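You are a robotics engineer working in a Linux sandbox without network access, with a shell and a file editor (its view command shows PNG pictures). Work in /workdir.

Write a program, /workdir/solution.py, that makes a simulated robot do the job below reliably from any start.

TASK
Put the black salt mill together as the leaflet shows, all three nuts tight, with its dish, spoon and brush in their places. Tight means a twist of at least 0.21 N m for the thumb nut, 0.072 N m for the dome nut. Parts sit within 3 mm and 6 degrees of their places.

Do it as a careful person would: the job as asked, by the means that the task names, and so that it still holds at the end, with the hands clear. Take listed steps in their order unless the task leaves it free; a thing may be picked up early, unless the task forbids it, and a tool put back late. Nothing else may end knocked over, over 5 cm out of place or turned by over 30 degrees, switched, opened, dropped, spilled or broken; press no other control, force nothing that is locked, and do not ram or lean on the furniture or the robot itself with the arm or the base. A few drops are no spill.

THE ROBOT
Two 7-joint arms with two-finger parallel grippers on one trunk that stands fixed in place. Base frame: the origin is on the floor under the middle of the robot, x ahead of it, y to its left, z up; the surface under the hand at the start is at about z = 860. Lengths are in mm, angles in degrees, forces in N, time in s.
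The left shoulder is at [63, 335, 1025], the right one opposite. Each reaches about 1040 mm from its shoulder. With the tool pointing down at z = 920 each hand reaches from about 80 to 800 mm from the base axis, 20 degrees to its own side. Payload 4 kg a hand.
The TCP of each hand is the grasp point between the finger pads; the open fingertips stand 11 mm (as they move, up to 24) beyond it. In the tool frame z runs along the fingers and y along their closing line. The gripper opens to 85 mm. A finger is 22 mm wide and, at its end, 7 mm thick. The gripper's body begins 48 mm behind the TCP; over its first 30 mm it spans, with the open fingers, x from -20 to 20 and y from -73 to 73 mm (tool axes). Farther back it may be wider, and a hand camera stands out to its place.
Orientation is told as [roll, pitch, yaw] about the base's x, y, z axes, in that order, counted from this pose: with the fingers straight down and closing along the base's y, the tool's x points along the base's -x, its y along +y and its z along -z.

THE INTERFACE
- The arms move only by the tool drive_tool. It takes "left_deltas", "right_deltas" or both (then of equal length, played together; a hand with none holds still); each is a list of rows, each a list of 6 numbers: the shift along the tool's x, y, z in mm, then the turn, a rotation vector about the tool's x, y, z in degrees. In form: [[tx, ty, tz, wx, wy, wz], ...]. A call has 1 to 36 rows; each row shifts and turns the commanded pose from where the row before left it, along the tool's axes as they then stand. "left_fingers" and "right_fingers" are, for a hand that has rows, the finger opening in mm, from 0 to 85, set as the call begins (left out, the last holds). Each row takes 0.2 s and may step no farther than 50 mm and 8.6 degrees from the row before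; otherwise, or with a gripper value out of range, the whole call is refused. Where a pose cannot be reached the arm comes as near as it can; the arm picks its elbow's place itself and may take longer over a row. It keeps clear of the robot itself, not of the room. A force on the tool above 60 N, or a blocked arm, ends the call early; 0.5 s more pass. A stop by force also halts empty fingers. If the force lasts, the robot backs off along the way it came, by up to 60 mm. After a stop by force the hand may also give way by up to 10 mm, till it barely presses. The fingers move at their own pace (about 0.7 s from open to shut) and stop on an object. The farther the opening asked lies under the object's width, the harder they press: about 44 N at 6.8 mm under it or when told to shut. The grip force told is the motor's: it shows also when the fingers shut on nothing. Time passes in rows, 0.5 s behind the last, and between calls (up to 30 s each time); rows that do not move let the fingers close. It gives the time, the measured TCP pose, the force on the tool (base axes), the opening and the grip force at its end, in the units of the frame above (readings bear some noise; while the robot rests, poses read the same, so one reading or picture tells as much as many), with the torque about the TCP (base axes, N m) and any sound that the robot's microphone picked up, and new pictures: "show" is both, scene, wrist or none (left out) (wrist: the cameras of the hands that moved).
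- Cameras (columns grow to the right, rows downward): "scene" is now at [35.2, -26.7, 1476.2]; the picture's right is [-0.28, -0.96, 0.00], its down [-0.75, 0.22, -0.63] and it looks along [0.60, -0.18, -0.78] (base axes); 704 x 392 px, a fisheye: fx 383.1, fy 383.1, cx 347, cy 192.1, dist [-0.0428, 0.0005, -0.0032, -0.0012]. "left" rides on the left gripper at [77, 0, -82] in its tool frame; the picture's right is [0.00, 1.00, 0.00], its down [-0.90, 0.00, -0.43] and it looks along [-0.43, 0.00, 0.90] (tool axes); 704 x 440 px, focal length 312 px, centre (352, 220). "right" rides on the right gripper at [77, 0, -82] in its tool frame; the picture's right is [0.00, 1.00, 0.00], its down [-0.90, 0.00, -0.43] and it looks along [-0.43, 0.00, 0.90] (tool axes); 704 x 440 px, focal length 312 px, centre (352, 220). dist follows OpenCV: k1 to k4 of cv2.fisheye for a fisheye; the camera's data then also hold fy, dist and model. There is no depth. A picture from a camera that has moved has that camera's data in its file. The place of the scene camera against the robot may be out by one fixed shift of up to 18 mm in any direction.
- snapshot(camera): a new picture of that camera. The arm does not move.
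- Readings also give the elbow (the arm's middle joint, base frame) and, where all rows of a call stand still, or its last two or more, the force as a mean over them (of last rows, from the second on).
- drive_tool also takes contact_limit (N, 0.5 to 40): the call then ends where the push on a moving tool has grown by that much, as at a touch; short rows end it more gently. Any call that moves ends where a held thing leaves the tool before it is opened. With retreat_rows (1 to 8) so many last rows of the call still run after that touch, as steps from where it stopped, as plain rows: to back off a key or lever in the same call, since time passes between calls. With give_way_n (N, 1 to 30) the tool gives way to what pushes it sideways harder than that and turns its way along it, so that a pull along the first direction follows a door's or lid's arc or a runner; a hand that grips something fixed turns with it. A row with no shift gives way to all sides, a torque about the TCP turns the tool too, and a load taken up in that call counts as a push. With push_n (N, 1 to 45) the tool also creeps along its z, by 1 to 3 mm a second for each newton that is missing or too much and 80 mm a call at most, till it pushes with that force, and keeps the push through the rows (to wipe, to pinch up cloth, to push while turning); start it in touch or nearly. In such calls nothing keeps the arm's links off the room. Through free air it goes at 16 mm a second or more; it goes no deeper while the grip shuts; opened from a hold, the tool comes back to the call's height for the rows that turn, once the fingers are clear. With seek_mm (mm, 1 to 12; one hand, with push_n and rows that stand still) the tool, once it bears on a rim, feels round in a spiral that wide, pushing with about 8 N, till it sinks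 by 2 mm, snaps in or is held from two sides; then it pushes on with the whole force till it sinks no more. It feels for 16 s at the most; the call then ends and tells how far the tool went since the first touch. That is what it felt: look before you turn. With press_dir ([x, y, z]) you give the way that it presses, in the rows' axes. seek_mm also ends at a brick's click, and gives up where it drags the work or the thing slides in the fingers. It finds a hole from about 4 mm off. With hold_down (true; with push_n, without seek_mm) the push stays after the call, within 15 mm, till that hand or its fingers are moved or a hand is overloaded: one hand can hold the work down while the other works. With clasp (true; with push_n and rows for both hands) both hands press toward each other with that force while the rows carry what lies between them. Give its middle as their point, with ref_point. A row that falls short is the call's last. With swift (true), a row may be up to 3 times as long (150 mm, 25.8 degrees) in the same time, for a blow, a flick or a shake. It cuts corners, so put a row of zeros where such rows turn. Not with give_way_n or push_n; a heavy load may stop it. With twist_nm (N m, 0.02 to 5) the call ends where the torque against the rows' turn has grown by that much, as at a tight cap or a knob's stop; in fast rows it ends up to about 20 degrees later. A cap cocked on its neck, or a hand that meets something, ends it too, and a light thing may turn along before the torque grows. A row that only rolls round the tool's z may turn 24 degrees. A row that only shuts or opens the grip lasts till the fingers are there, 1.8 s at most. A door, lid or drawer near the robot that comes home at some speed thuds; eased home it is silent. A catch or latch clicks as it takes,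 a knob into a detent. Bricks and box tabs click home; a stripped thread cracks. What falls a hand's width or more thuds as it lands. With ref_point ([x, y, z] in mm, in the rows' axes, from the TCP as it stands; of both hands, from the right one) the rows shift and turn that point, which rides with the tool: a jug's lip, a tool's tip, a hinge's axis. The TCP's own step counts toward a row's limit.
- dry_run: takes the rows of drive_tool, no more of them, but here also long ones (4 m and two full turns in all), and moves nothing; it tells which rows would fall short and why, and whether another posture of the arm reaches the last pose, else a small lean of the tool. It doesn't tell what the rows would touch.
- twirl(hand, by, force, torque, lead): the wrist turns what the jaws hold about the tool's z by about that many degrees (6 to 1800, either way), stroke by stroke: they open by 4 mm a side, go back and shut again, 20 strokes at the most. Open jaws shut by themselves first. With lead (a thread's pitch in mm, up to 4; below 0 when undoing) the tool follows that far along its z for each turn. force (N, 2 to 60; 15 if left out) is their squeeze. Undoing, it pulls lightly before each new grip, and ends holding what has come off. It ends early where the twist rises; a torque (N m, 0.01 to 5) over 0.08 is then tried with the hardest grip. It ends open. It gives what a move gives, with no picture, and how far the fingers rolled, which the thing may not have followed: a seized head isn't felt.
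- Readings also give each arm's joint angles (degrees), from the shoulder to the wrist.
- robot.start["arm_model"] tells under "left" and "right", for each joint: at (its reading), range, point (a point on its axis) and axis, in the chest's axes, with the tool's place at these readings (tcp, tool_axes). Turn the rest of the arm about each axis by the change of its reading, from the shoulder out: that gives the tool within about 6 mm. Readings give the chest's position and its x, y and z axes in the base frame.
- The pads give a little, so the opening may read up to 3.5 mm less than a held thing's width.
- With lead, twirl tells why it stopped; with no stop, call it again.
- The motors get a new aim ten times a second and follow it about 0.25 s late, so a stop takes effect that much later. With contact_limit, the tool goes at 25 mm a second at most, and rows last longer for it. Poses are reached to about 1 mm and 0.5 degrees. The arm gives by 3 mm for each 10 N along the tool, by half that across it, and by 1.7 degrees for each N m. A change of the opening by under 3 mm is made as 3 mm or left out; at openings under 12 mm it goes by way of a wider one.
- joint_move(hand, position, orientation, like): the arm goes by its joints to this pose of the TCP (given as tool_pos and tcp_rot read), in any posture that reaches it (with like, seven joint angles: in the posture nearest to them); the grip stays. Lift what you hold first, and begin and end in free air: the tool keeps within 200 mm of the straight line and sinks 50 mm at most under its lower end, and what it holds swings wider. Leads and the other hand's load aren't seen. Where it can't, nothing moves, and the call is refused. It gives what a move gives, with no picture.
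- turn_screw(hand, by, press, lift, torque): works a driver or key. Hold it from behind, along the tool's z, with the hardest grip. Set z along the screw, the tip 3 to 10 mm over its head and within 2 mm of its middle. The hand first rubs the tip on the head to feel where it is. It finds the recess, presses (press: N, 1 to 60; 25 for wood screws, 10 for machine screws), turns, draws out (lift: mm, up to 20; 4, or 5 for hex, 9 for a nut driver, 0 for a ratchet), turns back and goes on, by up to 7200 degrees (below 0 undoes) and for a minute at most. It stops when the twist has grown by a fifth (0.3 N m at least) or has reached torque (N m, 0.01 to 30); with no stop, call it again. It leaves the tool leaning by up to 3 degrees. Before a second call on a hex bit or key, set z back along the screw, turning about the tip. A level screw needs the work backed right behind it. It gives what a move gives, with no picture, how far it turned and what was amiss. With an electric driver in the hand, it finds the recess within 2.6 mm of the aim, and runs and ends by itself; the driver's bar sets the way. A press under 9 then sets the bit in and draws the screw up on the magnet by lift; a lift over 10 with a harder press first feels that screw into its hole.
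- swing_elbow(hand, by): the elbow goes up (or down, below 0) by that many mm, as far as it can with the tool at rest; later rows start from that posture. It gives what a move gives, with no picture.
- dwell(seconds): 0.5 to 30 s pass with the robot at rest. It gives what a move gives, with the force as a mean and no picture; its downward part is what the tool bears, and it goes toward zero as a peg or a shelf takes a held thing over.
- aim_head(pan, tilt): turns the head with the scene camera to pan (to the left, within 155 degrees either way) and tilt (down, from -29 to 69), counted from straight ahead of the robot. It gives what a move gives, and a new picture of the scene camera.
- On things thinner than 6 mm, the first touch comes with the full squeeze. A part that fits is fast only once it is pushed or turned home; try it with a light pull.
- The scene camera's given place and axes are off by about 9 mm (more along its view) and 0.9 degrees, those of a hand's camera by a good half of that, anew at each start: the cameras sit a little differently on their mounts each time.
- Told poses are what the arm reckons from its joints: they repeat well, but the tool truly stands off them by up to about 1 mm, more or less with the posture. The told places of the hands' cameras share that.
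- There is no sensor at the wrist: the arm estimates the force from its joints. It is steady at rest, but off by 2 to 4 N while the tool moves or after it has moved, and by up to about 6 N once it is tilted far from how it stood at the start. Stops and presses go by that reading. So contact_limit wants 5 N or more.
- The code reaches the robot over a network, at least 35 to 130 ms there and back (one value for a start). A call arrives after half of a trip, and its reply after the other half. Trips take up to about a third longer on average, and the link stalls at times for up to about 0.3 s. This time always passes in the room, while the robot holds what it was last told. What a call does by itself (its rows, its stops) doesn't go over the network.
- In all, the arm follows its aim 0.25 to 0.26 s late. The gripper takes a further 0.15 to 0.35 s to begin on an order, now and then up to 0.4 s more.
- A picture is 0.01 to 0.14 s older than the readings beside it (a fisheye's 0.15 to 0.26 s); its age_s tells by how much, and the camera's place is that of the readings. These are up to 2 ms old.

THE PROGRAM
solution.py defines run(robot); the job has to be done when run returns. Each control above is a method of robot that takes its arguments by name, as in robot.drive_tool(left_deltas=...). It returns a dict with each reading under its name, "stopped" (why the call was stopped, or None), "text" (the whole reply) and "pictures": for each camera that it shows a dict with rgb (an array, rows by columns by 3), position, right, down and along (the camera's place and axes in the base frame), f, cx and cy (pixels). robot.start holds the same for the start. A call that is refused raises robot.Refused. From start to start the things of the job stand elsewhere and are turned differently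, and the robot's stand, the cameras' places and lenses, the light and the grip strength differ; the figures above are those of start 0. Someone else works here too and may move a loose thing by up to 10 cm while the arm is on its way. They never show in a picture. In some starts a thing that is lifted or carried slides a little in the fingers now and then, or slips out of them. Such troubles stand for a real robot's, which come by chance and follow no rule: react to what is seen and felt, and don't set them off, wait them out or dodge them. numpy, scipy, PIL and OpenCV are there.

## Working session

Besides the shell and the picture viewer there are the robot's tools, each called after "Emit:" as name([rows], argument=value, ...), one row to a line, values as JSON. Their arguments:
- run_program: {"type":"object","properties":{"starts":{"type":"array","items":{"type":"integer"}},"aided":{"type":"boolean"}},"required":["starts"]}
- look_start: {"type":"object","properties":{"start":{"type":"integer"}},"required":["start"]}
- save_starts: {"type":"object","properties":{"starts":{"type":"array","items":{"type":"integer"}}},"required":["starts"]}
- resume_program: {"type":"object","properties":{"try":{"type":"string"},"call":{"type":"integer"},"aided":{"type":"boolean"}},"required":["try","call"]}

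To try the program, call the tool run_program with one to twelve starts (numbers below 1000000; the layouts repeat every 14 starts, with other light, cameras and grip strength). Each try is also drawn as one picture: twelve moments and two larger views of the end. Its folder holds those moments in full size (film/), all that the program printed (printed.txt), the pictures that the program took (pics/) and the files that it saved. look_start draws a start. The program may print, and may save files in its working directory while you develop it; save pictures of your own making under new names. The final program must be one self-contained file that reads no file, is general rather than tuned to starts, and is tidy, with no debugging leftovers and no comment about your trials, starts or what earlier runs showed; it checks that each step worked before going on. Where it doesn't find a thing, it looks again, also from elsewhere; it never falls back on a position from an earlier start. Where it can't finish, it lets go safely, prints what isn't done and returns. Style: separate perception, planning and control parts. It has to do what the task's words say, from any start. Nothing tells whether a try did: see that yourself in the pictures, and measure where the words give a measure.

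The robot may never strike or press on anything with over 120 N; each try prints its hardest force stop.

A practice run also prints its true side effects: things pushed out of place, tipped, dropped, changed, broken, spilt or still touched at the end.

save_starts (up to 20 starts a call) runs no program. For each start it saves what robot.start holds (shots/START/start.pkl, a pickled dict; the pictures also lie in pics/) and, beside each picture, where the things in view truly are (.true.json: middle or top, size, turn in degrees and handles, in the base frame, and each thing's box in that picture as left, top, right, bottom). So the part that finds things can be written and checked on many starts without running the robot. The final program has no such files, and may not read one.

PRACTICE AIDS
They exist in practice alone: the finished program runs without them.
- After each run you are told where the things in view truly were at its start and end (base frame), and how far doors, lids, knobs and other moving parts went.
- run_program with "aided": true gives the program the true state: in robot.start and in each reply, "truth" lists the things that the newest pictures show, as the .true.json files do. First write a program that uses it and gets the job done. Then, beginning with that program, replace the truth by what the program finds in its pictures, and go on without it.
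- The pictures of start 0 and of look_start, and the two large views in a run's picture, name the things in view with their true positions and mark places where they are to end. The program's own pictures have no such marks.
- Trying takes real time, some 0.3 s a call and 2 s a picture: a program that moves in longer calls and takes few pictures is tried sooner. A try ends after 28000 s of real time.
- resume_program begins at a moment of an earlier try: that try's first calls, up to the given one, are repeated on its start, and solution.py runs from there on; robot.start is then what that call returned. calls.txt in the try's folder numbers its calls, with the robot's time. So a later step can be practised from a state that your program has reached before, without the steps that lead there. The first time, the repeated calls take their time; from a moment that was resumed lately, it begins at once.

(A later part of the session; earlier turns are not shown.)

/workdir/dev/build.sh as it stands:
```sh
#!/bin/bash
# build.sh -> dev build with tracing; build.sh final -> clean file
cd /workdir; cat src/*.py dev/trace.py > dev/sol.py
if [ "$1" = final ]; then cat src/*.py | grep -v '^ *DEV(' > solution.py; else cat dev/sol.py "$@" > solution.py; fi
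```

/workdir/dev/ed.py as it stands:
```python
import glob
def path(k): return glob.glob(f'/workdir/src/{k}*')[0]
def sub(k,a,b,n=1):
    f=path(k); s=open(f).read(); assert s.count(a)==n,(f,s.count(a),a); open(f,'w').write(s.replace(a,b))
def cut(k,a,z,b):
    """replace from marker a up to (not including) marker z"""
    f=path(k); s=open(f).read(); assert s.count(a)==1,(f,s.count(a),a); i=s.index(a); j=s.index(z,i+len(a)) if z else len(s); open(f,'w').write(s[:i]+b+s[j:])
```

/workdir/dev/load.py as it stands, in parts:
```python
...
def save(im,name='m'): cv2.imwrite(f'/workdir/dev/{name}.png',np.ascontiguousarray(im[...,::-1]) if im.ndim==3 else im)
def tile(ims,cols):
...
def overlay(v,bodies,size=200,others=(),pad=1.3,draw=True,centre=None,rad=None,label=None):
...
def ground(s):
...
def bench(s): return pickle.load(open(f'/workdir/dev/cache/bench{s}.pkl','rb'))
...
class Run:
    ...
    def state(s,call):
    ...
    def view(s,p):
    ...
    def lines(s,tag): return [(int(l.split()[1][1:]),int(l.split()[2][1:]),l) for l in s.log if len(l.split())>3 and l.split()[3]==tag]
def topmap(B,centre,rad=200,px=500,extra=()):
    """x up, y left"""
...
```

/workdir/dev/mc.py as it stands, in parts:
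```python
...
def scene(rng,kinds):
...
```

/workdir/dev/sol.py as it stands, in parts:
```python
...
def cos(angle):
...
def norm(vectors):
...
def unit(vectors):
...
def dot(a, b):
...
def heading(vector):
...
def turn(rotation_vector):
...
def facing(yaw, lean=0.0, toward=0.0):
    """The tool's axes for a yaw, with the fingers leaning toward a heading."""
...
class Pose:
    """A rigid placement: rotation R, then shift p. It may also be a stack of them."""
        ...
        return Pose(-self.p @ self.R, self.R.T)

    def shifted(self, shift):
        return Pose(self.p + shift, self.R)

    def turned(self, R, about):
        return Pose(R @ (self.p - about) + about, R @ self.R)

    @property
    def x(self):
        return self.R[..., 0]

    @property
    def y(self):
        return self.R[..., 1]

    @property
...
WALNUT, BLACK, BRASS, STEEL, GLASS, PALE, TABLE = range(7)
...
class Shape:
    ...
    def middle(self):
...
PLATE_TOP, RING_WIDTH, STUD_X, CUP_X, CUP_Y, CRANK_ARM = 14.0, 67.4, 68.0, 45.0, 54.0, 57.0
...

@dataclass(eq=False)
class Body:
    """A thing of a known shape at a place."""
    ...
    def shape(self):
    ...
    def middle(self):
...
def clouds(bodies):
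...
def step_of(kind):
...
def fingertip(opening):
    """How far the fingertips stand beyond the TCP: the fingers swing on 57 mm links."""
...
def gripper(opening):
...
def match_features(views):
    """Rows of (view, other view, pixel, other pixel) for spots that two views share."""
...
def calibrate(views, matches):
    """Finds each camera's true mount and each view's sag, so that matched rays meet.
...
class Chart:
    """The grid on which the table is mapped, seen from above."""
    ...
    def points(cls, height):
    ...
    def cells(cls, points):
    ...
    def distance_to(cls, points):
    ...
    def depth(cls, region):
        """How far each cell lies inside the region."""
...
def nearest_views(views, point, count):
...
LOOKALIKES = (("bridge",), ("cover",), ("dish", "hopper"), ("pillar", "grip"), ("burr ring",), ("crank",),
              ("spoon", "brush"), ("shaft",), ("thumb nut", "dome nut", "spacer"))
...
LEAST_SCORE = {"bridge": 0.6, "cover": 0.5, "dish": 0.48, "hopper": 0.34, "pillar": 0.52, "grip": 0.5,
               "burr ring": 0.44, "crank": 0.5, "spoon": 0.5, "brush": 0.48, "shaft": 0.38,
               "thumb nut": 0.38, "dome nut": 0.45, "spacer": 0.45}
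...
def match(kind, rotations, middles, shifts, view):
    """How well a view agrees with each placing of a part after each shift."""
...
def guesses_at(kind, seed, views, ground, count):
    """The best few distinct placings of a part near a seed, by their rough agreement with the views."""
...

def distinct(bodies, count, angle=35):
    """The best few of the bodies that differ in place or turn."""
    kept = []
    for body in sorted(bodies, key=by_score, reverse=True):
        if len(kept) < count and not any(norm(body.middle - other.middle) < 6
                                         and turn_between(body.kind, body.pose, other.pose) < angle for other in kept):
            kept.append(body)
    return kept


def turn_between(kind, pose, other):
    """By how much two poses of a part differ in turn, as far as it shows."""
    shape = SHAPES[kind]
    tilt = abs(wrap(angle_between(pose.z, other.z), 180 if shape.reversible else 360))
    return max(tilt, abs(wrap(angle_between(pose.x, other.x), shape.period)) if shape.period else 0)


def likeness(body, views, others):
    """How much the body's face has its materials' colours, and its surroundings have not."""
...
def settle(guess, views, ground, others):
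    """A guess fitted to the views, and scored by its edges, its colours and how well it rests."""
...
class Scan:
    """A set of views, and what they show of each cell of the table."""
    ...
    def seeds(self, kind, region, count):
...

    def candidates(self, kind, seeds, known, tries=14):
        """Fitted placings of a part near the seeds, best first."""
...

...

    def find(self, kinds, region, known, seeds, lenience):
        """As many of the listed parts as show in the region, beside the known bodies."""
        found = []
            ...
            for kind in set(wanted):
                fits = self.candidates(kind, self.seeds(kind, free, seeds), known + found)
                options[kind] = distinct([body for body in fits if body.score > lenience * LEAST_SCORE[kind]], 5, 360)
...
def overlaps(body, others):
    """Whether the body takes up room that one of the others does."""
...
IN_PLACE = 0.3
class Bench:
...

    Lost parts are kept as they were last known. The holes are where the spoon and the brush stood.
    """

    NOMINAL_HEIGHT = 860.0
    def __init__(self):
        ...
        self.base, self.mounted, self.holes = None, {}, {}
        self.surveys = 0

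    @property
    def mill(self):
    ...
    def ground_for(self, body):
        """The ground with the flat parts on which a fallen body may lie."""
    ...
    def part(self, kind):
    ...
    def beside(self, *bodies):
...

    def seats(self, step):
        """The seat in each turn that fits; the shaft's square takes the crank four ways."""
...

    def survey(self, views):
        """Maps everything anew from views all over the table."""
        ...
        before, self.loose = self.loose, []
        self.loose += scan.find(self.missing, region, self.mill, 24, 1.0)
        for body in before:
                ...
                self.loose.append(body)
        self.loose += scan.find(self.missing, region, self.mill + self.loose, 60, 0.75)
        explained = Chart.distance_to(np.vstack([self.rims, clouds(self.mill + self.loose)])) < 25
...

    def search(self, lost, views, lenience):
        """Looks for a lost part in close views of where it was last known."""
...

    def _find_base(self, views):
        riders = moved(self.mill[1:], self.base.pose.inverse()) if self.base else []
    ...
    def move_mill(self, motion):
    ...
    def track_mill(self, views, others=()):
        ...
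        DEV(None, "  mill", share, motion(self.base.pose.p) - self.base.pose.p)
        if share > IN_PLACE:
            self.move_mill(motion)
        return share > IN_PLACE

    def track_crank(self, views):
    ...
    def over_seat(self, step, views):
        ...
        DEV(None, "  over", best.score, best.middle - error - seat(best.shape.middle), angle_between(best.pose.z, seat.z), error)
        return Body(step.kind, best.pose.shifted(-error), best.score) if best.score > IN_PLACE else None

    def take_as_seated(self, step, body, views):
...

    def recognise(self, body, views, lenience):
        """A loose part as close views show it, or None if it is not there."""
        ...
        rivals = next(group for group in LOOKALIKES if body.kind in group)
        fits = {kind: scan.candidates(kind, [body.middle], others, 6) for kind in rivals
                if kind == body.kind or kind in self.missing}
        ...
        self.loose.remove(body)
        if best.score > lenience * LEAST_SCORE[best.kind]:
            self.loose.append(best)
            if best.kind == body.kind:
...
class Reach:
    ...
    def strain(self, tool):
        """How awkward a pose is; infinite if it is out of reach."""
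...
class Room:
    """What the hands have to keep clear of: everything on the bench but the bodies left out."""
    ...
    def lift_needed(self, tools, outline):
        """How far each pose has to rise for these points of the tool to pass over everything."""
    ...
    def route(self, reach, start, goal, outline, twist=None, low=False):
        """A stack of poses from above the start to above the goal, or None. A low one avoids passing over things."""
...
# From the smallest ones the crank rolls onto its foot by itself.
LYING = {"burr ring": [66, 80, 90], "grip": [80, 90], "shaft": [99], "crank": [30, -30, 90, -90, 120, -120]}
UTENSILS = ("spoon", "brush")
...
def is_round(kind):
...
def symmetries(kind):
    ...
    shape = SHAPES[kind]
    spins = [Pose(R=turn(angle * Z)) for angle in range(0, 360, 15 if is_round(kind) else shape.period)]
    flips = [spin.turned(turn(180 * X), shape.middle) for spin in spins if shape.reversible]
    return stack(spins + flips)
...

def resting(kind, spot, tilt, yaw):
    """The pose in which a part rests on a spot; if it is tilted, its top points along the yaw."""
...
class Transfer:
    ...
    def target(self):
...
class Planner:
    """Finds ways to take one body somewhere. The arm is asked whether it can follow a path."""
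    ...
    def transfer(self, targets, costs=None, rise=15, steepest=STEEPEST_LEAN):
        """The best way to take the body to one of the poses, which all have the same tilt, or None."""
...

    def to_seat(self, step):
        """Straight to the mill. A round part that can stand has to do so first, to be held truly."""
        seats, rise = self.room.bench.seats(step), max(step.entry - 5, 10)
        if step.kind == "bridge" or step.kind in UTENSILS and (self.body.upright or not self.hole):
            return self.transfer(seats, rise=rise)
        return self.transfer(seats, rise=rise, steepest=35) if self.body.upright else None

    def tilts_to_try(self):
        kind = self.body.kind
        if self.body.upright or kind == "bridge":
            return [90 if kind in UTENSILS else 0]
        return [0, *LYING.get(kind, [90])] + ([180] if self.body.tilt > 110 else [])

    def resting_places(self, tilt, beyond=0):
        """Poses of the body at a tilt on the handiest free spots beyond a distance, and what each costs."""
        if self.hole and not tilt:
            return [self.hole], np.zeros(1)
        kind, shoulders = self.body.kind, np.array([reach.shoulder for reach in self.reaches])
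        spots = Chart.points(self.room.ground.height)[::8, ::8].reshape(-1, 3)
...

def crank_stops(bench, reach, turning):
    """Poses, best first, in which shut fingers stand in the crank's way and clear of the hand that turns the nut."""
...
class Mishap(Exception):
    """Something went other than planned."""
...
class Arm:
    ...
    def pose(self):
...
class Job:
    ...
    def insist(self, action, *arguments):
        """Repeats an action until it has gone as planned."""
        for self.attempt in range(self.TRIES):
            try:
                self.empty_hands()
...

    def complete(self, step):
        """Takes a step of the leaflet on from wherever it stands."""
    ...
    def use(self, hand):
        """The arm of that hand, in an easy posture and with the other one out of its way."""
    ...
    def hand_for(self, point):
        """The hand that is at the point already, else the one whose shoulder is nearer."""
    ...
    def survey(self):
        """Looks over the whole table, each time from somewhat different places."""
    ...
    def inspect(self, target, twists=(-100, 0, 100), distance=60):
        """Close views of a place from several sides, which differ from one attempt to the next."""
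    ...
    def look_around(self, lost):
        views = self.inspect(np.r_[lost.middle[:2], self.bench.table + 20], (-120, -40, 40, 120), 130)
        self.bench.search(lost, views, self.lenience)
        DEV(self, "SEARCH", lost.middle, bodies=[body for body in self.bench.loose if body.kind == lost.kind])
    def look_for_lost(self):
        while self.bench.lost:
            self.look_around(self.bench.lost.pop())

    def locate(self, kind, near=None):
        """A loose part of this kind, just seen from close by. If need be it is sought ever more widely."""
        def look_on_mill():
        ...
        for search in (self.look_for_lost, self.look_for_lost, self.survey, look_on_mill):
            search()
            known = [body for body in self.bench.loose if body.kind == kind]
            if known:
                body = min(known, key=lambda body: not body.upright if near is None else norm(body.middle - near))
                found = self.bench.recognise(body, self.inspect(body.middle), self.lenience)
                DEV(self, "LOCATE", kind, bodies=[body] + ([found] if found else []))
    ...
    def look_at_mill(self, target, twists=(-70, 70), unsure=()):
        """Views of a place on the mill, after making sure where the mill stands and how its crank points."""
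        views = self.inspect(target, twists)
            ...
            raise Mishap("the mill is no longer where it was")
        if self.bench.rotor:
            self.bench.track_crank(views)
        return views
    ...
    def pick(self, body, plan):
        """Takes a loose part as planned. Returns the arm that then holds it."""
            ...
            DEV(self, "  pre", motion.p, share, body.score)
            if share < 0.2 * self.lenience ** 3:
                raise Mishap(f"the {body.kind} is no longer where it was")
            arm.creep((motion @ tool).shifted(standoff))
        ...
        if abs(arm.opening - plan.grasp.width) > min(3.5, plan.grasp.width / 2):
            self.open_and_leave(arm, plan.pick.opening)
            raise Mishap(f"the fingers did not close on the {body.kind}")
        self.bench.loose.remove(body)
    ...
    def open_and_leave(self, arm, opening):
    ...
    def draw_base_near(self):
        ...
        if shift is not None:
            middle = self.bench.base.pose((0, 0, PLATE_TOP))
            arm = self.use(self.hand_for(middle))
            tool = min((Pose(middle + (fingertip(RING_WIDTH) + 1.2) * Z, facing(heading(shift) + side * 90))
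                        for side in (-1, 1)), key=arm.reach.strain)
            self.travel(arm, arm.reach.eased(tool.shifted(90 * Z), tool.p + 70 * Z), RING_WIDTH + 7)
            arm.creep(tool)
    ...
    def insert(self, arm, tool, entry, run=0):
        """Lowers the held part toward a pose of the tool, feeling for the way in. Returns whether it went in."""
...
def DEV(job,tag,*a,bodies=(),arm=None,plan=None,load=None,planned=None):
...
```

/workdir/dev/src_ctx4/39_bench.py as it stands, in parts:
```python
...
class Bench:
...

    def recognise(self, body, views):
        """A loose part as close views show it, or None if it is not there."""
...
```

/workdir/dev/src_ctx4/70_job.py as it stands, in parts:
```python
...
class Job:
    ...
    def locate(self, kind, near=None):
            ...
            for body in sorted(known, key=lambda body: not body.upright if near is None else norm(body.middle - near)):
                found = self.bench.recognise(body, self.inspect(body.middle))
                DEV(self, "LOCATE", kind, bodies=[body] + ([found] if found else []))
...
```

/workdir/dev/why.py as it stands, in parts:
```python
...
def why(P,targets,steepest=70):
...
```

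```bash
cd /workdir/dev; export OMP_NUM_THREADS=1 OPENBLAS_NUM_THREADS=1; cat > /tmp/t.py <<'E'
import sys; sys.path.insert(0,'/workdir/dev')
from load import *
r=Run('017_start16'); B=r.state(1214)['bench']; room=Room(B)
for b in B.mill[-6:]: print(b.kind,b.middle)
a,b=r.meta[264][3],r.meta[265][3]; print(r.meta[264][6],r.meta[265][6])
path=room.route(REACH[1],a,b,gripper(85).cloud)
g=B.part('grip').cloud
for k in range(0,len(path.p),2):
    t=path[k]; print(k,t.p,cKDTree(g).query(t(gripper(85).cloud))[0].min().round(1),room.lift_needed(t,gripper(85).cloud))
save(tile([r.view(p).rgb for p in (264,265)],2))
E
python /tmp/t.py
```

```text
spacer [594.44 -45.48 999.01]
crank [ 615.6   -63.18 1017.89]
grip [ 637.38  -84.41 1031.85]
dome nut [ 593.13  -46.02 1024.71]
spoon [ 599.47 -115.8   926.97]
brush [525.63 -64.26 923.66]
[31.1, 38.2, -13.7, 51.8, 18.6, 97.5, 58.2] [26.4, 37.2, 9.1, 54.3, -16.0, 95.1, -59.9]
0 [ 523.4  -50.7 1059.6] 63.4 0.0
2 [ 524.01  -51.69 1059.48] 60.4 0.0
4 [ 524.62  -52.67 1059.23] 58.4 0.0
6 [ 525.23  -53.66 1058.99] 57.6 0.0
8 [ 525.84  -54.64 1058.75] 56.4 0.0
10 [ 526.45  -55.62 1058.5 ] 55.6 0.0
12 [ 527.06  -56.61 1058.26] 56.2 0.0
14 [ 527.67  -57.59 1058.02] 57.5 0.0
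16 [ 528.28  -58.58 1057.77] 59.7 0.0
18 [ 528.89  -59.57 1057.53] 63.0 0.0
20 [ 529.5   -60.55 1057.29] 66.9 0.0
22 [ 530.11  -61.54 1057.04] 71.5 0.0
24 [ 530.72  -62.52 1056.8 ] 76.5 0.0
26 [ 531.33  -63.51 1056.56] 74.5 0.0
28 [ 531.94  -64.49 1056.31] 69.2 0.0
30 [ 532.55  -65.47 1056.07] 65.7 0.0
32 [ 533.16  -66.46 1055.83] 64.4 0.0
34 [ 533.77  -67.45 1055.58] 63.9 0.0
36 [ 534.38  -68.43 1055.34] 65.6 0.0
38 [ 534.99  -69.42 1055.09] 69.4 0.0
40 [ 535.6   -70.4  1054.85] 64.8 0.0
```

View /workdir/dev/m.png

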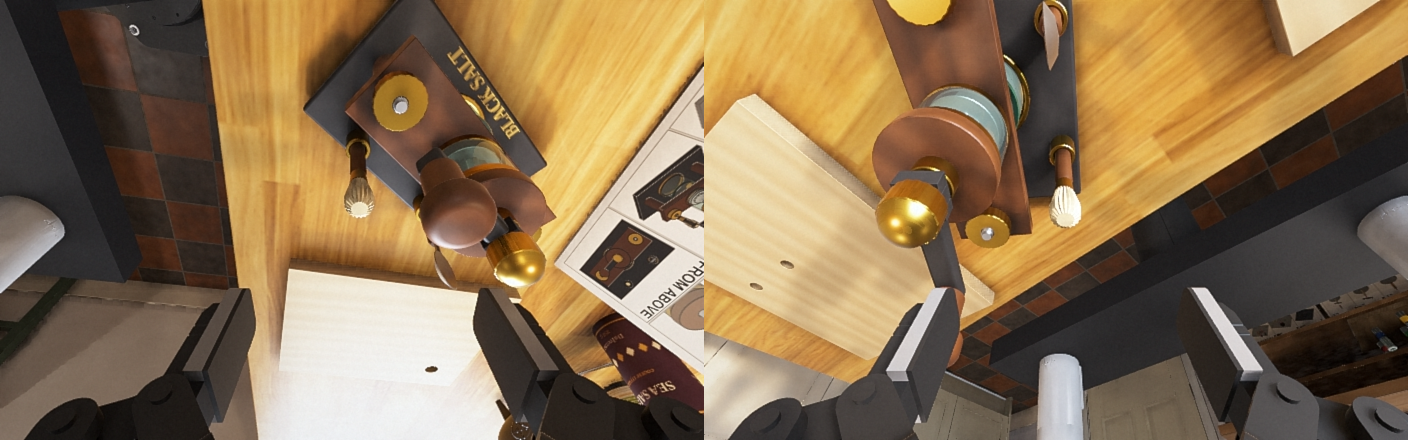

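```bash
cd /workdir/dev; export OMP_NUM_THREADS=1 OPENBLAS_NUM_THREADS=1; cat >> load.py <<'E'
def surveyed(name,k=0):
    """Run, bench after its k-th survey, and the calibrated views"""
    r=Run(name); c,p,_=r.lines('SURVEY')[k]; B=r.state(c)['bench']; V=[r.view(q) for q in range(p-23,p+1)]
    for v in V: v.lens=next(w.lens for w in V if w.hand==v.hand)
    f=f'/workdir/dev/cache/sv_{name}_{k}.pkl'
    if not os.path.exists(f): calibrate(V,match_features(V)); pickle.dump([(v.pose,v.tool,v.focal) for v in V],open(f,'wb'))
    for v,x in zip(V,pickle.load(open(f,'rb'))): v.pose,v.tool,v.focal=x; v.__dict__.pop('beside_hand',None)
    return r,B,V
E
cat > /tmp/t.py <<'E'
import sys; sys.path.insert(0,'/workdir/dev')
from load import *
r,B,V=surveyed('017_start29')
c=[c for c,p,l in r.lines('LOCATE') if '435.8' in l][0]; nut=r.state(c)['bodies'][1]
scan=Scan(V,B.ground); known=[b for b in B.mill+B.loose if b.kind not in LOOKALIKES[-1]]
region=(Chart.depth(B.top)>7)&(scan.ground.surface<=2)&(Chart.distance_to(clouds(known[1:]))>4)
print('depth in top',Chart.depth(B.top)[Chart.cells(nut.middle)],'cue',scan.cue(BRASS)[Chart.cells(nut.middle)])
S=list(scan.seeds('thumb nut',region,60)); d=norm((np.array(S)-nut.middle)[:,:2]); print([(k,d[k].round(),scan.cue(BRASS)[Chart.cells(S[k])].round(2)) for k in np.flatnonzero(d<35)])
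near=nearest_views(V,nut.middle,7); o={*B.ground.slabs,*known}
b=settle(nut,near,B.ground,o); print('settled',b.score,b.middle,b.tilt,likeness(b,near,o))
for k in np.flatnonzero(d<35): print(k,[(g.middle.round().tolist(),round(g.tilt),round(float(g.score),2)) for g in guesses_at('thumb nut',S[k],nearest_views(V,S[k],6),B.ground,4)])
G=sorted([g for s in S for g in guesses_at('thumb nut',s,nearest_views(V,s,6),B.ground,4) if not overlaps(g,known)],key=by_score)[::-1]
for g in distinct(G,40): print(g.middle.round(),round(g.tilt),round(float(g.score),2),round(settle(g,nearest_views(V,g.middle,7),B.ground,o).score,2))
cue=np.uint8(np.clip(scan.cue(BRASS)*region*600,0,255))[::-1,::-1]; cue=cv2.resize(np.dstack([cue]*3),None,fx=2.8,fy=2.8)
save(np.vstack([tile([overlay(v,[nut],200,o,2.2,draw=dr) for dr in (0,1) for v in near],7),cue]))
E
python /tmp/t.py
```

```text
depth in top 45.0 cue 0.4943139
[(np.int64(16), np.float64(27.0), np.float32(0.53)), (np.int64(20), np.float64(1.0), np.float32(0.49)), (np.int64(34), np.float64(21.0), np.float32(0.41)), (np.int64(43), np.float64(27.0), np.float32(0.37))]
settled 0.4200419090649226 [435.46 338.32 874.89] 87.87342815752 0.05258928571428573
16 [([411.0, 360.0, 875.0], 68, 0.26), ([411.0, 354.0, 872.0], 45, 0.26), ([411.0, 369.0, 876.0], 112, 0.24), ([411.0, 354.0, 876.0], 112, 0.23)]
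20 [([435.0, 336.0, 875.0], 90, 0.26), ([444.0, 336.0, 875.0], 68, 0.26), ([432.0, 339.0, 875.0], 90, 0.25), ([420.0, 354.0, 893.0], 68, 0.23)]
34 [([408.0, 336.0, 875.0], 68, 0.26), ([435.0, 336.0, 875.0], 90, 0.25), ([408.0, 336.0, 876.0], 112, 0.24), ([432.0, 336.0, 875.0], 90, 0.22)]
43 [([408.0, 357.0, 875.0], 68, 0.3), ([408.0, 354.0, 876.0], 112, 0.25), ([408.0, 360.0, 876.0], 112, 0.24), ([408.0, 351.0, 875.0], 90, 0.2)]
[576. 204. 885.] 0 0.63 0.78
[576. 204. 885.] 180 0.51 0.42
[576. 204. 891.] 45 0.47 0.78
[573. 204. 891.] 45 0.47 0.77
[576. 204. 891.] 45 0.44 0.46
[ 585. -225.  886.] 180 0.38 0.12
[ 567. -366.  891.] 158 0.35 0.15
[ 567. -369.  886.] 0 0.35 0.2
[ 441. -219.  893.] 68 0.33 0.19
[ 432. -225.  875.] 68 0.32 0.22
[ 567. -369.  891.] 158 0.32 0.3
[ 588. -228.  891.] 158 0.32 0.12
[ 570. -366.  893.] 68 0.32 0.12
[417. 174. 872.] 45 0.32 0.26
[744.  96. 894.] 112 0.31 0.08
[ 585. -225.  894.] 135 0.31 0.1
[ 585. -225.  894.] 135 0.3 0.1
[408. 357. 875.] 68 0.3 0.11
[ 435. -222.  893.] 90 0.29 0.31
[744.  96. 893.] 68 0.29 0.09
[738. 267. 894.] 112 0.28 0.1
[714. 321. 875.] 68 0.28 0.13
[741. 267. 876.] 112 0.28 0.14
[ 441. -219.  895.] 112 0.28 0.13
[ 855. -438.  872.] 45 0.28 0.15
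[429. 183. 891.] 45 0.28 0.08
[816. 486. 876.] 112 0.28 0.24
[696. 483. 876.] 112 0.27 0.25
[603.  93. 867.] 0 0.27 0.04
[414. 177. 876.] 112 0.27 0.09
[405. 474. 875.] 68 0.27 0.17
[ 567. -114.  875.] 90 0.27 0.02
[741. 267. 875.] 68 0.26 0.13
[753. 333. 876.] 112 0.26 0.06
[408. 336. 875.] 68 0.26 0.09
[435. 336. 875.] 90 0.26 0.42
[744.  99. 875.] 68 0.26 0.12
[444. 177. 876.] 112 0.26 0.0
[735. 117. 876.] 112 0.26 0.23
[633.  96. 872.] 45 0.26 0.16
```

View /workdir/dev/m.png

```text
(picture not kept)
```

```bash
cd /workdir/dev; cat > margins.py <<'E'
import sys,re,glob,collections
D=collections.defaultdict(list)
for f in [g for a in sys.argv[1:] for g in glob.glob(f'/workdir/runs/{a}*/log.txt')]:
    kind=None; L=open(f).read().split('\n')
    for i,l in enumerate(L):
        w=l.split()
        m=re.match(r'      ([a-z ]+)\[.* t(\d+).* s([\d.]+)',l.split('(true')[0])
        if m: D['survey '+m[1]].append(float(m[3])); continue
        if len(w)<5: continue
        if w[3]=='PLAN': kind=' '.join(w[4:w.index('left' if 'left' in w else 'right')])
        if w[3]=='recognise': m=re.search(r'recognise ([a-z ]+)\[.*? s(-?[\d.]+)',l); D['recog '+m[1]].append(float(m[2]))
        if w[3]=='mill': D['mill '+('1view' if 'hover' in L[i+1] or 'twirl' in L[i+1] else '2view')].append(float(w[4]))
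        if w[3]=='pre': D['pre '+kind].append(float(w[-2]))
        if w[3]=='over':
            m=next((re.search(r'(DONE|TIGHT.*?|UNSEATED) ([a-z ]+)\[',x) for x in L[i:] if re.search('DONE|TIGHT|UNSEATED',x)),None)
            if m: D['over '+m[2]].append(float(w[4]))
for k in sorted(D): v=sorted(D[k]); print(f'{k:18s} n{len(v):4d} low',v[:6],'med',v[len(v)//2])
E
python margins.py 016 017
```

```text
mill 1view         n 291 low [0.34, 0.35, 0.39, 0.4, 0.4, 0.4] med 0.56
mill 2view         n 217 low [0.34, 0.34, 0.35, 0.36, 0.36, 0.38] med 0.49
over bridge        n   8 low [0.57, 0.58, 0.62, 0.62, 0.68, 0.7] med 0.68
over brush         n  14 low [0.42, 0.43, 0.43, 0.44, 0.46, 0.46] med 0.46
over burr ring     n   8 low [0.56, 0.62, 0.64, 0.64, 0.65, 0.66] med 0.65
over cover         n   8 low [0.51, 0.55, 0.61, 0.61, 0.61, 0.62] med 0.61
over crank         n   8 low [0.44, 0.48, 0.51, 0.56, 0.57, 0.59] med 0.57
over dish          n   8 low [0.4, 0.45, 0.48, 0.5, 0.5, 0.52] med 0.5
over dome nut      n  16 low [0.57, 0.58, 0.61, 0.61, 0.61, 0.62] med 0.64
over grip          n  15 low [0.4, 0.45, 0.49, 0.51, 0.54, 0.54] med 0.57
over hopper        n   8 low [0.45, 0.45, 0.48, 0.49, 0.5, 0.52] med 0.5
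over pillar        n  16 low [0.51, 0.54, 0.55, 0.55, 0.56, 0.56] med 0.58
over shaft         n   8 low [0.47, 0.5, 0.5, 0.52, 0.53, 0.53] med 0.53
over spacer        n   8 low [0.55, 0.55, 0.55, 0.56, 0.57, 0.57] med 0.57
over spoon         n  14 low [0.41, 0.44, 0.45, 0.45, 0.46, 0.47] med 0.51
over thumb nut     n  32 low [0.56, 0.57, 0.58, 0.61, 0.61, 0.61] med 0.67
pre bridge         n  16 low [0.59, 0.6, 0.6, 0.61, 0.61, 0.63] med 0.66
pre brush          n  14 low [0.31, 0.32, 0.36, 0.37, 0.39, 0.39] med 0.4
pre burr ring      n  20 low [0.48, 0.5, 0.52, 0.53, 0.54, 0.55] med 0.58
pre cover          n  16 low [0.57, 0.64, 0.65, 0.66, 0.66, 0.67] med 0.68
pre crank          n  34 low [0.33, 0.33, 0.35, 0.37, 0.44, 0.47] med 0.62
pre dish           n  18 low [0.48, 0.48, 0.53, 0.55, 0.56, 0.57] med 0.6
pre dome nut       n  20 low [0.43, 0.51, 0.59, 0.59, 0.62, 0.7] med 0.74
pre grip           n  24 low [0.37, 0.44, 0.45, 0.47, 0.47, 0.49] med 0.7
pre hopper         n  24 low [0.34, 0.35, 0.42, 0.47, 0.51, 0.52] med 0.55
pre pillar         n  42 low [0.45, 0.47, 0.48, 0.49, 0.54, 0.54] med 0.66
pre shaft          n  20 low [0.31, 0.36, 0.37, 0.38, 0.38, 0.38] med 0.46
pre spacer         n  16 low [0.53, 0.56, 0.59, 0.6, 0.6, 0.6] med 0.62
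pre spoon          n  16 low [0.35, 0.37, 0.37, 0.37, 0.38, 0.38] med 0.39
pre thumb nut      n  60 low [0.39, 0.42, 0.42, 0.47, 0.48, 0.49] med 0.63
recog bridge       n   8 low [0.78, 0.8, 0.82, 0.88, 0.88, 0.89] med 0.88
recog brush        n   7 low [0.62, 0.69, 0.7, 0.7, 0.7, 0.71] med 0.7
recog burr ring    n  12 low [0.14, 0.4, 0.56, 0.59, 0.6, 0.67] med 0.69
recog cover        n   8 low [0.69, 0.78, 0.83, 0.86, 0.9, 0.92] med 0.9
recog crank        n  17 low [0.65, 0.67, 0.67, 0.67, 0.68, 0.68] med 0.71
recog dish         n   9 low [0.68, 0.69, 0.74, 0.75, 0.76, 0.77] med 0.76
recog dome nut     n  10 low [0.58, 0.62, 0.72, 0.75, 0.76, 0.84] med 0.84
recog grip         n  13 low [0.62, 0.62, 0.73, 0.77, 0.84, 0.84] med 0.87
recog hopper       n  13 low [0.49, 0.52, 0.53, 0.53, 0.56, 0.57] med 0.57
recog pillar       n  21 low [0.54, 0.71, 0.78, 0.79, 0.8, 0.81] med 0.89
recog shaft        n  12 low [0.36, 0.38, 0.44, 0.46, 0.52, 0.57] med 0.59
recog spacer       n   8 low [0.66, 0.69, 0.7, 0.73, 0.74, 0.74] med 0.74
recog spoon        n   8 low [0.63, 0.66, 0.68, 0.7, 0.7, 0.71] med 0.7
recog thumb nut    n  36 low [0.18, 0.22, 0.23, 0.24, 0.26, 0.5] med 0.74
survey base        n  16 low [0.64, 0.65, 0.65, 0.65, 0.65, 0.65] med 0.65
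survey board       n  32 low [0.61, 0.62, 0.65, 0.65, 0.67, 0.68] med 0.76
survey bridge      n  16 low [0.65, 0.65, 0.65, 0.65, 0.65, 0.65] med 0.86
survey brush       n  16 low [0.66, 0.66, 0.68, 0.68, 0.69, 0.69] med 0.7
survey burr ring   n  16 low [0.53, 0.64, 0.65, 0.65, 0.65, 0.65] med 0.66
survey cover       n  16 low [0.83, 0.85, 0.85, 0.85, 0.85, 0.87] med 0.89
survey crank       n  16 low [0.65, 0.76, 0.77, 0.77, 0.77, 0.77] med 0.78
survey dish        n  16 low [0.39, 0.39, 0.39, 0.39, 0.39, 0.39] med 0.73
survey dome nut    n  16 low [0.55, 0.68, 0.8, 0.87, 0.87, 0.88] med 0.9
survey grip        n  16 low [0.83, 0.87, 0.88, 0.91, 0.93, 0.95] med 0.97
survey hopper      n  16 low [0.49, 0.52, 0.57, 0.57, 0.57, 0.58] med 0.59
survey pillar      n  32 low [0.51, 0.51, 0.51, 0.51, 0.51, 0.51] med 0.83
survey shaft       n  16 low [0.49, 0.53, 0.54, 0.54, 0.54, 0.55] med 0.57
survey spacer      n  16 low [0.72, 0.73, 0.73, 0.73, 0.73, 0.74] med 0.76
survey spoon       n  16 low [0.69, 0.74, 0.75, 0.75, 0.76, 0.76] med 0.78
survey thumb nut   n  31 low [0.3, 0.31, 0.32, 0.32, 0.32, 0.34] med 0.56
```

```bash
cd /workdir/dev; export OMP_NUM_THREADS=1 OPENBLAS_NUM_THREADS=1; cat > /tmp/e.py <<'E'
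import sys; sys.path.insert(0,'/workdir/dev')
from ed import *
# detection effort
sub('38','def candidates(self, kind, seeds, known, tries=14):','def candidates(self, kind, seeds, known, tries):')
sub('38','''    def find(self, kinds, region, known, seeds, lenience):
        """As many of the listed parts as show in the region, beside the known bodies."""''','''    def find(self, kinds, region, known, lenience, seeds=24, tries=14):
        """As many of the listed parts as show in the region, beside the known bodies."""''')
sub('38','self.seeds(kind, free, seeds), known + found)','self.seeds(kind, free, seeds), known + found, tries)')
sub('39','self.mill, 24, 1.0)','self.mill, 1.0)')
sub('39','self.mill + self.loose, 60, 0.75)','self.mill + self.loose, 0.75, seeds=70, tries=140)')
cut('39','    def search(self','    def _find_base','''    def search(self, lost, views):
        """Looks for a lost part in close views of where it was last known."""
        scan, region = Scan(views, self.ground_for(lost)), self.top & (Chart.distance_to([lost.middle]) < 170)
        wanted = [kind for kind in self.missing if kind == lost.kind]
        self.loose += scan.find(wanted, region, self.mill + self.loose, 0.9 * self.lenience, seeds=36, tries=70)

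''')
sub('39','''    Lost parts are kept as they were last known. The holes are where the spoon and the brush stood.
''','''    Lost parts are kept as they were last known. The holes are where the spoon and the brush stood.
    With a lenience below one, a fainter likeness than usual has to do.
''')
sub('39','        self.surveys = 0\n','        self.surveys, self.lenience = 0, 1.0\n')
sub('39','''        if share > IN_PLACE:
            self.move_mill(motion)
        return share > IN_PLACE
''','''        shown = share > self.lenience * IN_PLACE
        if shown:
            self.move_mill(motion)
        return shown
''')
sub('39','''        return Body(step.kind, best.pose.shifted(-error), best.score) if best.score > IN_PLACE else None
''','''        best.pose = best.pose.shifted(-error)
        return best if best.score > self.lenience * IN_PLACE else None
''')
sub('39','def recognise(self, body, views, lenience):','def recognise(self, body, views):')
sub('39','''        if best.score > lenience * LEAST_SCORE[best.kind]:
''','''        expected = best.kind == body.kind and alike(best, body)
        if best.score > min(self.lenience, 0.85 if expected else 1) * LEAST_SCORE[best.kind]:
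''')
sub('39','[body.middle], others, 6)','[body.middle], others, 8)')
cut('38','def distinct(bodies','def turn_between','''def distinct(bodies, count, angle=35):
    """The best few of the bodies that differ in place or turn."""
    kept = []
    for body in sorted(bodies, key=by_score, reverse=True):
        if len(kept) < count and not any(alike(body, other, angle) for other in kept):
            kept.append(body)
    return kept


def alike(body, other, angle=35):
    return norm(body.middle - other.middle) < 6 and turn_between(body.kind, body.pose, other.pose) < angle


''')
cut('70','    @property\n    def lenience','    def complete','')
sub('70','''        """Repeats an action until it has gone as planned."""
        for self.attempt in range(self.TRIES):
''','''        """Repeats an action until it has gone as planned, and grows less particular about what it sees."""
        for self.attempt in range(self.TRIES):
            self.bench.lenience = np.interp(self.attempt, (0, 5), (1, 0.7))
''')
sub('70','self.bench.search(lost, views, self.lenience)','self.bench.search(lost, views)')
sub('70','self.inspect(body.middle), self.lenience)','self.inspect(body.middle))')
sub('70','0.2 * self.lenience ** 3','0.2 * self.bench.lenience ** 3')
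sub('70','''        while self.bench.lost:
            self.look_around(self.bench.lost.pop())
''','''        while self.bench.lost:
            lost = self.bench.lost.pop()
            if lost.kind in self.bench.missing:
                self.look_around(lost)
''')
# crank
sub('70','''        """Views of a place on the mill, after making sure where the mill stands and how its crank points."""''','''        """Views of a place on the mill, which tell where it stands and, if they are of its top, how its crank points."""''')
sub('70','''        if self.bench.rotor:
            self.bench.track_crank''','''        if self.bench.rotor and target[2] > self.bench.seat(step_of("crank")).p[2]:
            self.bench.track_crank''')
# base
sub('70','''            middle = self.bench.base.pose((0, 0, PLATE_TOP))
            arm = self.use(self.hand_for(middle))
            tool = min((Pose(middle + (fingertip(RING_WIDTH) + 1.2) * Z, facing(heading(shift) + side * 90))
                        for side in (-1, 1)), key=arm.reach.strain)
''','''            arm = self.use(self.hand_for(self.bench.base.pose.p))
            tool = around_ring(self.bench.base, arm.reach, shift)
''')
sub('46','def crank_stops(','''def around_ring(base, reach, shift):
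    """The pose in which to hold the base's ring: clear of the studs, and closing as nearly along the shift as may be."""
    place = base.pose((0, 0, PLATE_TOP + 1.2 + fingertip(RING_WIDTH)))
    tools = [Pose(place, facing(yaw)) for yaw in range(0, 360, 10)]
    return min((tool for tool in tools if abs(dot(tool.y, base.pose.x)) < cos(40)),
               key=lambda tool: reach.strain(tool) - 8 * abs(dot(tool.y, unit(shift))))


def crank_stops(''')
# spoon
sub('44','''LYING = {"burr ring": [66, 80, 90], "grip": [80, 90], "shaft": [99], "crank": [30, -30, 90, -90, 120, -120]}''','''LYING = {"burr ring": [66, 80, 90], "grip": [80, 90], "shaft": [99], "spoon": [90, -90],
         "crank": [30, -30, 90, -90, 120, -120]}''')
sub('44','''            return [self.hole], np.zeros(1)
''','''            return spun(self.hole, 15), np.zeros(24)
''')
sub('44','''            return [90 if kind in UTENSILS else 0]
''','''            return [90, -90] if kind in UTENSILS else [0]
''')
cut('39','    def seats(self','    def survey(','')
cut('44','    def to_seat(self','    def tilts_to_try','''    def to_seat(self, step):
        """Straight to the mill. A round part that can stand has to do so first, to be held truly.

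        The shaft's square takes the crank four ways; the spoon may face any way if it cannot face as drawn.
        """
        seat, rise = self.room.bench.seat(step), max(step.entry - 5, 10)
        if step.kind == "bridge" or step.kind in UTENSILS and (self.body.upright or not self.hole):
            return self.transfer([seat], rise=rise) or step.kind == "spoon" and self.transfer(spun(seat, 15), rise=rise)
        seats = spun(seat, 90 if step.kind == "crank" else 360)
        return self.body.upright and self.transfer(seats, rise=rise, steepest=35)

''')
sub('44','def resting(kind','''def spun(pose, step):
    """The pose, turned about its own axis in steps all the way round."""
    return [pose @ Pose(R=turn(angle * Z)) for angle in range(0, 360, step)]


def resting(kind''')
sub('44','''    spins = [Pose(R=turn(angle * Z)) for angle in range(0, 360, 15 if is_round(kind) else shape.period)]
''','''    spins = spun(Pose(), 15 if is_round(kind) else shape.period)
''')
E
python /tmp/e.py; ./build.sh; (timeout 500 python mc.py 0 30 spoon brush > /tmp/a.txt 2>&1 &  timeout 500 python mc.py 100 40 shaft > /tmp/b.txt 2>&1; wait); cat /tmp/a.txt; grep -E "FAIL|>.*>" /tmp/b.txt; grep -E "burr ring" ../runs/017_start29/log.txt | grep -E "LOCATE|SEARCH|PLAN" | cut -c1-230;  grep -E "recognise burr ring.*s0.(14|4)" ../runs/01[67]*/log.txt
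```

```text
ok   0 L11 brush at[633, 176, 886] mill[-33, 240, 25] t88: w18c12>t0/0 D3 3s
ok   1 L6 brush at[614, 244, 886] mill[-352, 12, 25] t88: w18c12>t0/0 D4 3s
ok   2 L11 spoon at[570, 137, 888] mill[-71, 177, 28] t86: w4c12>t0/0 D3 10s
FAIL 3 L11 spoon at[604, 221, 884] mill[-80, 266, 23] t92: NONE 7s
ok   4 L10 brush at[676, 149, 887] mill[-106, 196, 25] t88: w18c5>t90/88 w18c14>t0/0 D7 6s
ok   5 L9 brush at[588, 49, 868] mill[1, 114, 7] t88: w18c13>t0/0 D3 3s
ok   6 L6 brush at[603, 116, 886] mill[-223, 22, 25] t88: w18c12>t0/0 D4 3s
ok   7 L13 brush at[677, 124, 868] mill[-142, 22, 7] t88: w18c5>t90/88 w18c13>t0/0 D3 6s
FAIL 8 L10 spoon at[660, 177, 884] mill[-138, 206, 23] t92: w12c19>t90/92 w12c17>t90/92 w12c17>t90/92 w12c17>t90/92 w12c17>t90/92 LOOP 33s
ok   9 L5 brush at[537, 179, 886] mill[-84, -194, 24] t88: w18c13>t0/0 D3 3s
ok   10 L10 brush at[626, 216, 887] mill[-189, 210, 25] t88: w18c13>t0/0 D7 3s
FAIL 11 L1 spoon at[574, 139, 884] mill[157, -35, 23] t92: w12c19>t90/92 w12c17>t90/92 w12c17>t90/92 w12c17>t90/92 w12c17>t90/92 LOOP 30s
ok   12 L8 spoon at[609, 369, 887] mill[-68, -312, 27] t86: w4c11>t0/0 D4 10s
ok   13 L12 brush at[569, 280, 886] mill[17, -187, 25] t88: w18c11>t0/0 D2 2s
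ok   14 L2 brush at[656, 40, 867] mill[-2, -105, 7] t88: w18c12>t0/0 D2 2s
ok   15 L13 brush at[676, 269, 886] mill[-268, -50, 25] t88: w18c12>t0/0 D3 3s
ok   16 L7 brush at[621, 153, 886] mill[227, 108, 25] t88: w18c12>t0/0 D2 2s
ok   17 L10 brush at[632, 178, 887] mill[-158, 187, 25] t88: w18c14>t0/0 D7 3s
FAIL 18 L12 spoon at[568, 434, 884] mill[36, -341, 23] t92: w12c23>t90/92 w12c17>t90/92 w12c17>t90/92 w12c17>t90/92 w12c17>t90/92 LOOP 27s
FAIL 19 L8 spoon at[624, 276, 883] mill[-76, -218, 22] t92: NONE 7s
FAIL 20 L12 spoon at[651, 268, 884] mill[-65, -184, 23] t92: w12c22>t90/92 w12c17>t90/92 w12c17>t90/92 w12c17>t90/92 w12c17>t90/92 LOOP 27s
ok   21 L4 brush at[559, 389, 885] mill[-300, 24, 25] t88: w18c18>t0/0 D2 3s
FAIL 22 L10 spoon at[593, 252, 884] mill[-237, 214, 23] t92: w12c18>t90/92 w12c17>t90/92 NONE 20s
FAIL 23 L0 brush at[648, -12, 882] mill[-74, 52, 21] t88: NONE 6s
FAIL 24 L5 spoon at[575, 161, 884] mill[-111, -162, 22] t92: NONE 7s
FAIL 25 L7 spoon at[587, 210, 884] mill[254, 169, 23] t92: NONE 9s
FAIL 26 L12 spoon at[641, 405, 884] mill[-40, -320, 23] t92: w12c26>t90/92 w12c17>t90/92 w12c17>t90/92 w12c17>t90/92 w12c17>t90/92 LOOP 34s
ok   27 L0 brush at[633, 72, 886] mill[-159, 61, 25] t88: w18c5>t90/88 w18c12>t0/0 D5 7s
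ok   28 L9 brush at[665, 118, 868] mill[47, 207, 7] t88: w11c21>t0/0 D3 3s
FAIL 29 L13 spoon at[659, 182, 884] mill[-184, -21, 23] t92: NONE 8s
ok   100 L10 shaft at[704, -192, 870] mill[149, -31, 9] t98: w10c4>t99/98 w10c15>t0/0 D2 3s
ok   105 L3 shaft at[741, -340, 887] mill[308, 132, 27] t98: w10c5>t99/98 w10c2>t99/98 w10c16>t0/0 D2 5s
ok   107 L1 shaft at[695, -219, 888] mill[-220, -69, 27] t98: w10c5>t99/98 w10c16>t0/0 D2 3s
ok   109 L7 shaft at[590, -561, 869] mill[-365, -291, 9] t98: w10c4>t99/98 w10c15>t0/0 D2 3s
ok   110 L8 shaft at[663, -111, 888] mill[-90, 171, 27] t98: w10c4>t99/98 w10c15>t0/0 D2 3s
ok   111 L6 shaft at[631, -197, 870] mill[80, 101, 9] t98: w10c4>t99/98 w10c15>t0/0 D2 3s
ok   114 L2 shaft at[681, -377, 887] mill[-264, 220, 28] t98: w10c5>t99/98 w10c15>t0/0 D2 4s
ok   116 L3 shaft at[687, -158, 887] mill[129, 69, 27] t98: w10c2>t99/98 w10c2>t99/98 w10c16>t0/0 D2 5s
ok   118 L5 shaft at[561, -129, 870] mill[26, 94, 9] t98: w10c5>t99/98 w10c15>t0/0 D2 4s
FAIL 121 L3 shaft at[653, -134, 869] mill[107, 34, 8] t98: NONE 2s
ok   123 L0 shaft at[766, -427, 888] mill[358, 49, 28] t98: w10c6>t99/98 w10c15>t0/0 D2 3s
ok   126 L4 shaft at[710, -300, 887] mill[383, 200, 27] t98: w10c4>t99/98 w10c18>t0/0 D2 3s
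ok   128 L9 shaft at[674, -361, 888] mill[233, -234, 27] t99: w10c5>t99/98 w10c16>t0/0 D2 3s
ok   130 L10 shaft at[727, -389, 888] mill[302, -158, 28] t98: w10c9>t99/98 w10c16>t0/0 D2 4s
ok   131 L6 shaft at[706, -194, 870] mill[65, 174, 9] t98: w10c5>t99/98 w10c15>t0/0 D2 3s
FAIL 132 L11 shaft at[664, -284, 888] mill[205, -155, 27] t99: NONE 3s
ok   135 L6 shaft at[629, -133, 870] mill[18, 89, 9] t99: w10c11>t99/98 w10c15>t0/0 D2 5s
ok   138 L9 shaft at[523, -169, 870] mill[21, -112, 9] t98: w10c5>t99/98 w10c2>t99/98 w10c15>t0/0 D2 5s
ok   139 L6 shaft at[623, -167, 870] mill[52, 88, 9] t99: w10c11>t99/98 w10c15>t0/0 D2 4s
2280 c1391 p312 LOCATE burr ring burr ring[672.6 -405.1 878.6] t64 s0.66 (true d[0 0 -1.0] t65) burr ring[672.6 -404.5 877.4] t64 s0.67 (true d[0 -0 1.0] t65)
2280 c1392 p312 PLAN burr ring right w42 g3.0 | [674 -416 894] l-24 w[88 22 -83] o16 c2.3 | [619 -350 907] l40 w[41 39 64] o16 c3.6 ->tilt0
2325 c1424 p319 LOCATE burr ring burr ring[624.3 -342.9 888.7] t0 s0.00 (true d[1.0 -2.0 -1.0] t0) burr ring[624.6 -344.6 886.9] t0 s0.60 (true d[0 -0 1.0] t0)
2325 c1425 p319 PLAN burr ring right w42 g5.4 | [625 -345 913] l-0 w[68 0 18] o16 c0.0 | [585 -23 962] l0 w[80 0 11] o16 c0.0 ->tilt0
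../runs/016_start24/log.txt:1223 c582 p124   recognise burr ring[777.5 -244.0 901.6] t131 s0.14 (true d[-41.0 -48.0 -14.0] t0)
../runs/017_start16/log.txt:1232 c584 p125   recognise burr ring[756.3 -371.5 886.7] t0 s0.40 (true d[-34.0 -14.0 1.0] t0)
```

```bash
cd /workdir/dev; export OMP_NUM_THREADS=1 OPENBLAS_NUM_THREADS=1; cat > /tmp/e.py <<'E'
import sys; sys.path.insert(0,'/workdir/dev')
from ed import *
cut('39','    def recognise(self','@dataclass\nclass Load','''    def recognise(self, body, views, sought):
        """A loose part as close views show it, or None. If it was just sought all around, a fainter likeness does."""
        scan, others = Scan(views, self.ground_for(body)), self.beside(body)
        rivals = next(group for group in LOOKALIKES if body.kind in group)
        fits = {kind: scan.candidates(kind, [body.middle], others, 8) for kind in rivals
                if kind == body.kind or kind in self.missing}
        fits[body.kind].append(settle(body, views, scan.ground, others))
        best = max(itertools.chain(*fits.values()), key=by_score)
        DEV(None, "  recognise", bodies=[best])
        self.lose(body)
        if best.score < min(self.lenience, 0.8 if sought else 1) * LEAST_SCORE[best.kind]:
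            return None
        self.loose.append(best)
        if best.kind != body.kind:
            return None
        self.lost.remove(body)
        return best

    def lose(self, body):
        self.loose.remove(body)
        self.lost.append(body)


''')
sub('70','''            search()
            known''','''            sought = bool(self.bench.lost) or search != self.look_for_lost
            search()
            known''')
sub('70','self.inspect(body.middle))','self.inspect(body.middle), sought)')
sub('70','''                raise Mishap(f"the {body.kind} is no longer where it was")''','''                self.bench.lose(body)
                raise Mishap(f"the {body.kind} is no longer where it was")''')
sub('70','''            self.open_and_leave(arm, plan.pick.opening)
            raise Mishap(f"the fingers''','''            self.bench.lose(body)
            self.open_and_leave(arm, plan.pick.opening)
            raise Mishap(f"the fingers''')
E
python /tmp/e.py; ./build.sh; cat > /tmp/t.py <<'E'
import sys; sys.path.insert(0,'/workdir/dev')
from mc import *
from why import why
ims=[]
for seed,kinds in [(3,['spoon','brush']),(19,['spoon','brush']),(25,['spoon','brush']),(121,['shaft']),(132,['shaft']),(1095,[]),(1377,[]),(108,['crank'])]:
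    s,B,st,b=scene(np.random.default_rng(seed),kinds); P=Planner(B,b,REACH,lambda *a:True); print(seed,b.kind,b.pose.R[2])
    for t in P.tilts_to_try()[:2]: why(P,P.resting_places(t)[0])
    ims.append(topmap(B,b.middle,150,330,[b.cloud]))
save(tile(ims,4))
E
python /tmp/t.py 2>&1 | sed -E "s/[(),']//g" | cut -c1-260
```

```text
3 spoon [-0.24  0.97 -0.03]
[left 0geom 1168 left 1reach 314 right 0geom 1168]
feasible 0 0 []
[left 0geom 3212 left 1reach 2358 left 2pickfree 4 left 3placefree 4 left 4fits 4 right 0geom 3212 right 1reach 661]
feasible 0 0 []
19 spoon [-0.33 -0.94 -0.03]
[left 0geom 1168 left 1reach 717 left 2pickfree 1 left 3placefree 1 right 0geom 1168]
feasible 0 0 []
[]
feasible 0 0 []
25 spoon [-0.24  0.97 -0.03]
[left 0geom 1168 left 1reach 484 right 0geom 1168 right 1reach 584]
feasible 0 0 []
[left 0geom 3212 left 1reach 2528 right 0geom 3212 right 1reach 934]
feasible 0 0 []
121 shaft [ 0.99 -0.01 -0.15]
[left 0geom 524 right 0geom 524]
feasible 0 0 []
[left 0geom 1636 left 1reach 972 right 0geom 1636 right 1reach 620]
feasible 0 0 []
132 shaft [-0.17  0.97 -0.15]
[left 0geom 524 left 1reach 524 left 2pickfree 1 right 0geom 524 right 1reach 262 right 2pickfree 3 right 3placefree 1 right 4fits 1]
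feasible 0 0 []
[left 0geom 1636 left 1reach 734 left 2pickfree 2 left 3placefree 2 left 4fits 2 right 0geom 1636 right 1reach 524 right 2pickfree 85 right 3placefree 85 right 4fits 85]
feasible 0 0 []
1095 shaft [ 0.86  0.49 -0.15]
[left 0geom 524 right 0geom 524]
feasible 0 0 []
[left 0geom 1636 left 1reach 472 right 0geom 1636 right 1reach 490]
feasible 0 0 []
1377 shaft [ 0.76  0.63 -0.15]
[left 0geom 524 right 0geom 524 right 1reach 524 right 2pickfree 13 right 3placefree 12 right 4fits 12]
feasible 0 0 []
[left 0geom 1636 left 1reach 878 left 2pickfree 12 right 0geom 1636 right 1reach 1580 right 2pickfree 126 right 3placefree 119 right 4fits 115]
feasible 0 0 []
108 crank [ 1. -0.  0.]
[left 0geom 642 right 0geom 642 right 1reach 116 right 2pickfree 13]
feasible 0 0 []
[left 0geom 584 right 0geom 584 right 1reach 87 right 2pickfree 4]
feasible 0 0 []
```

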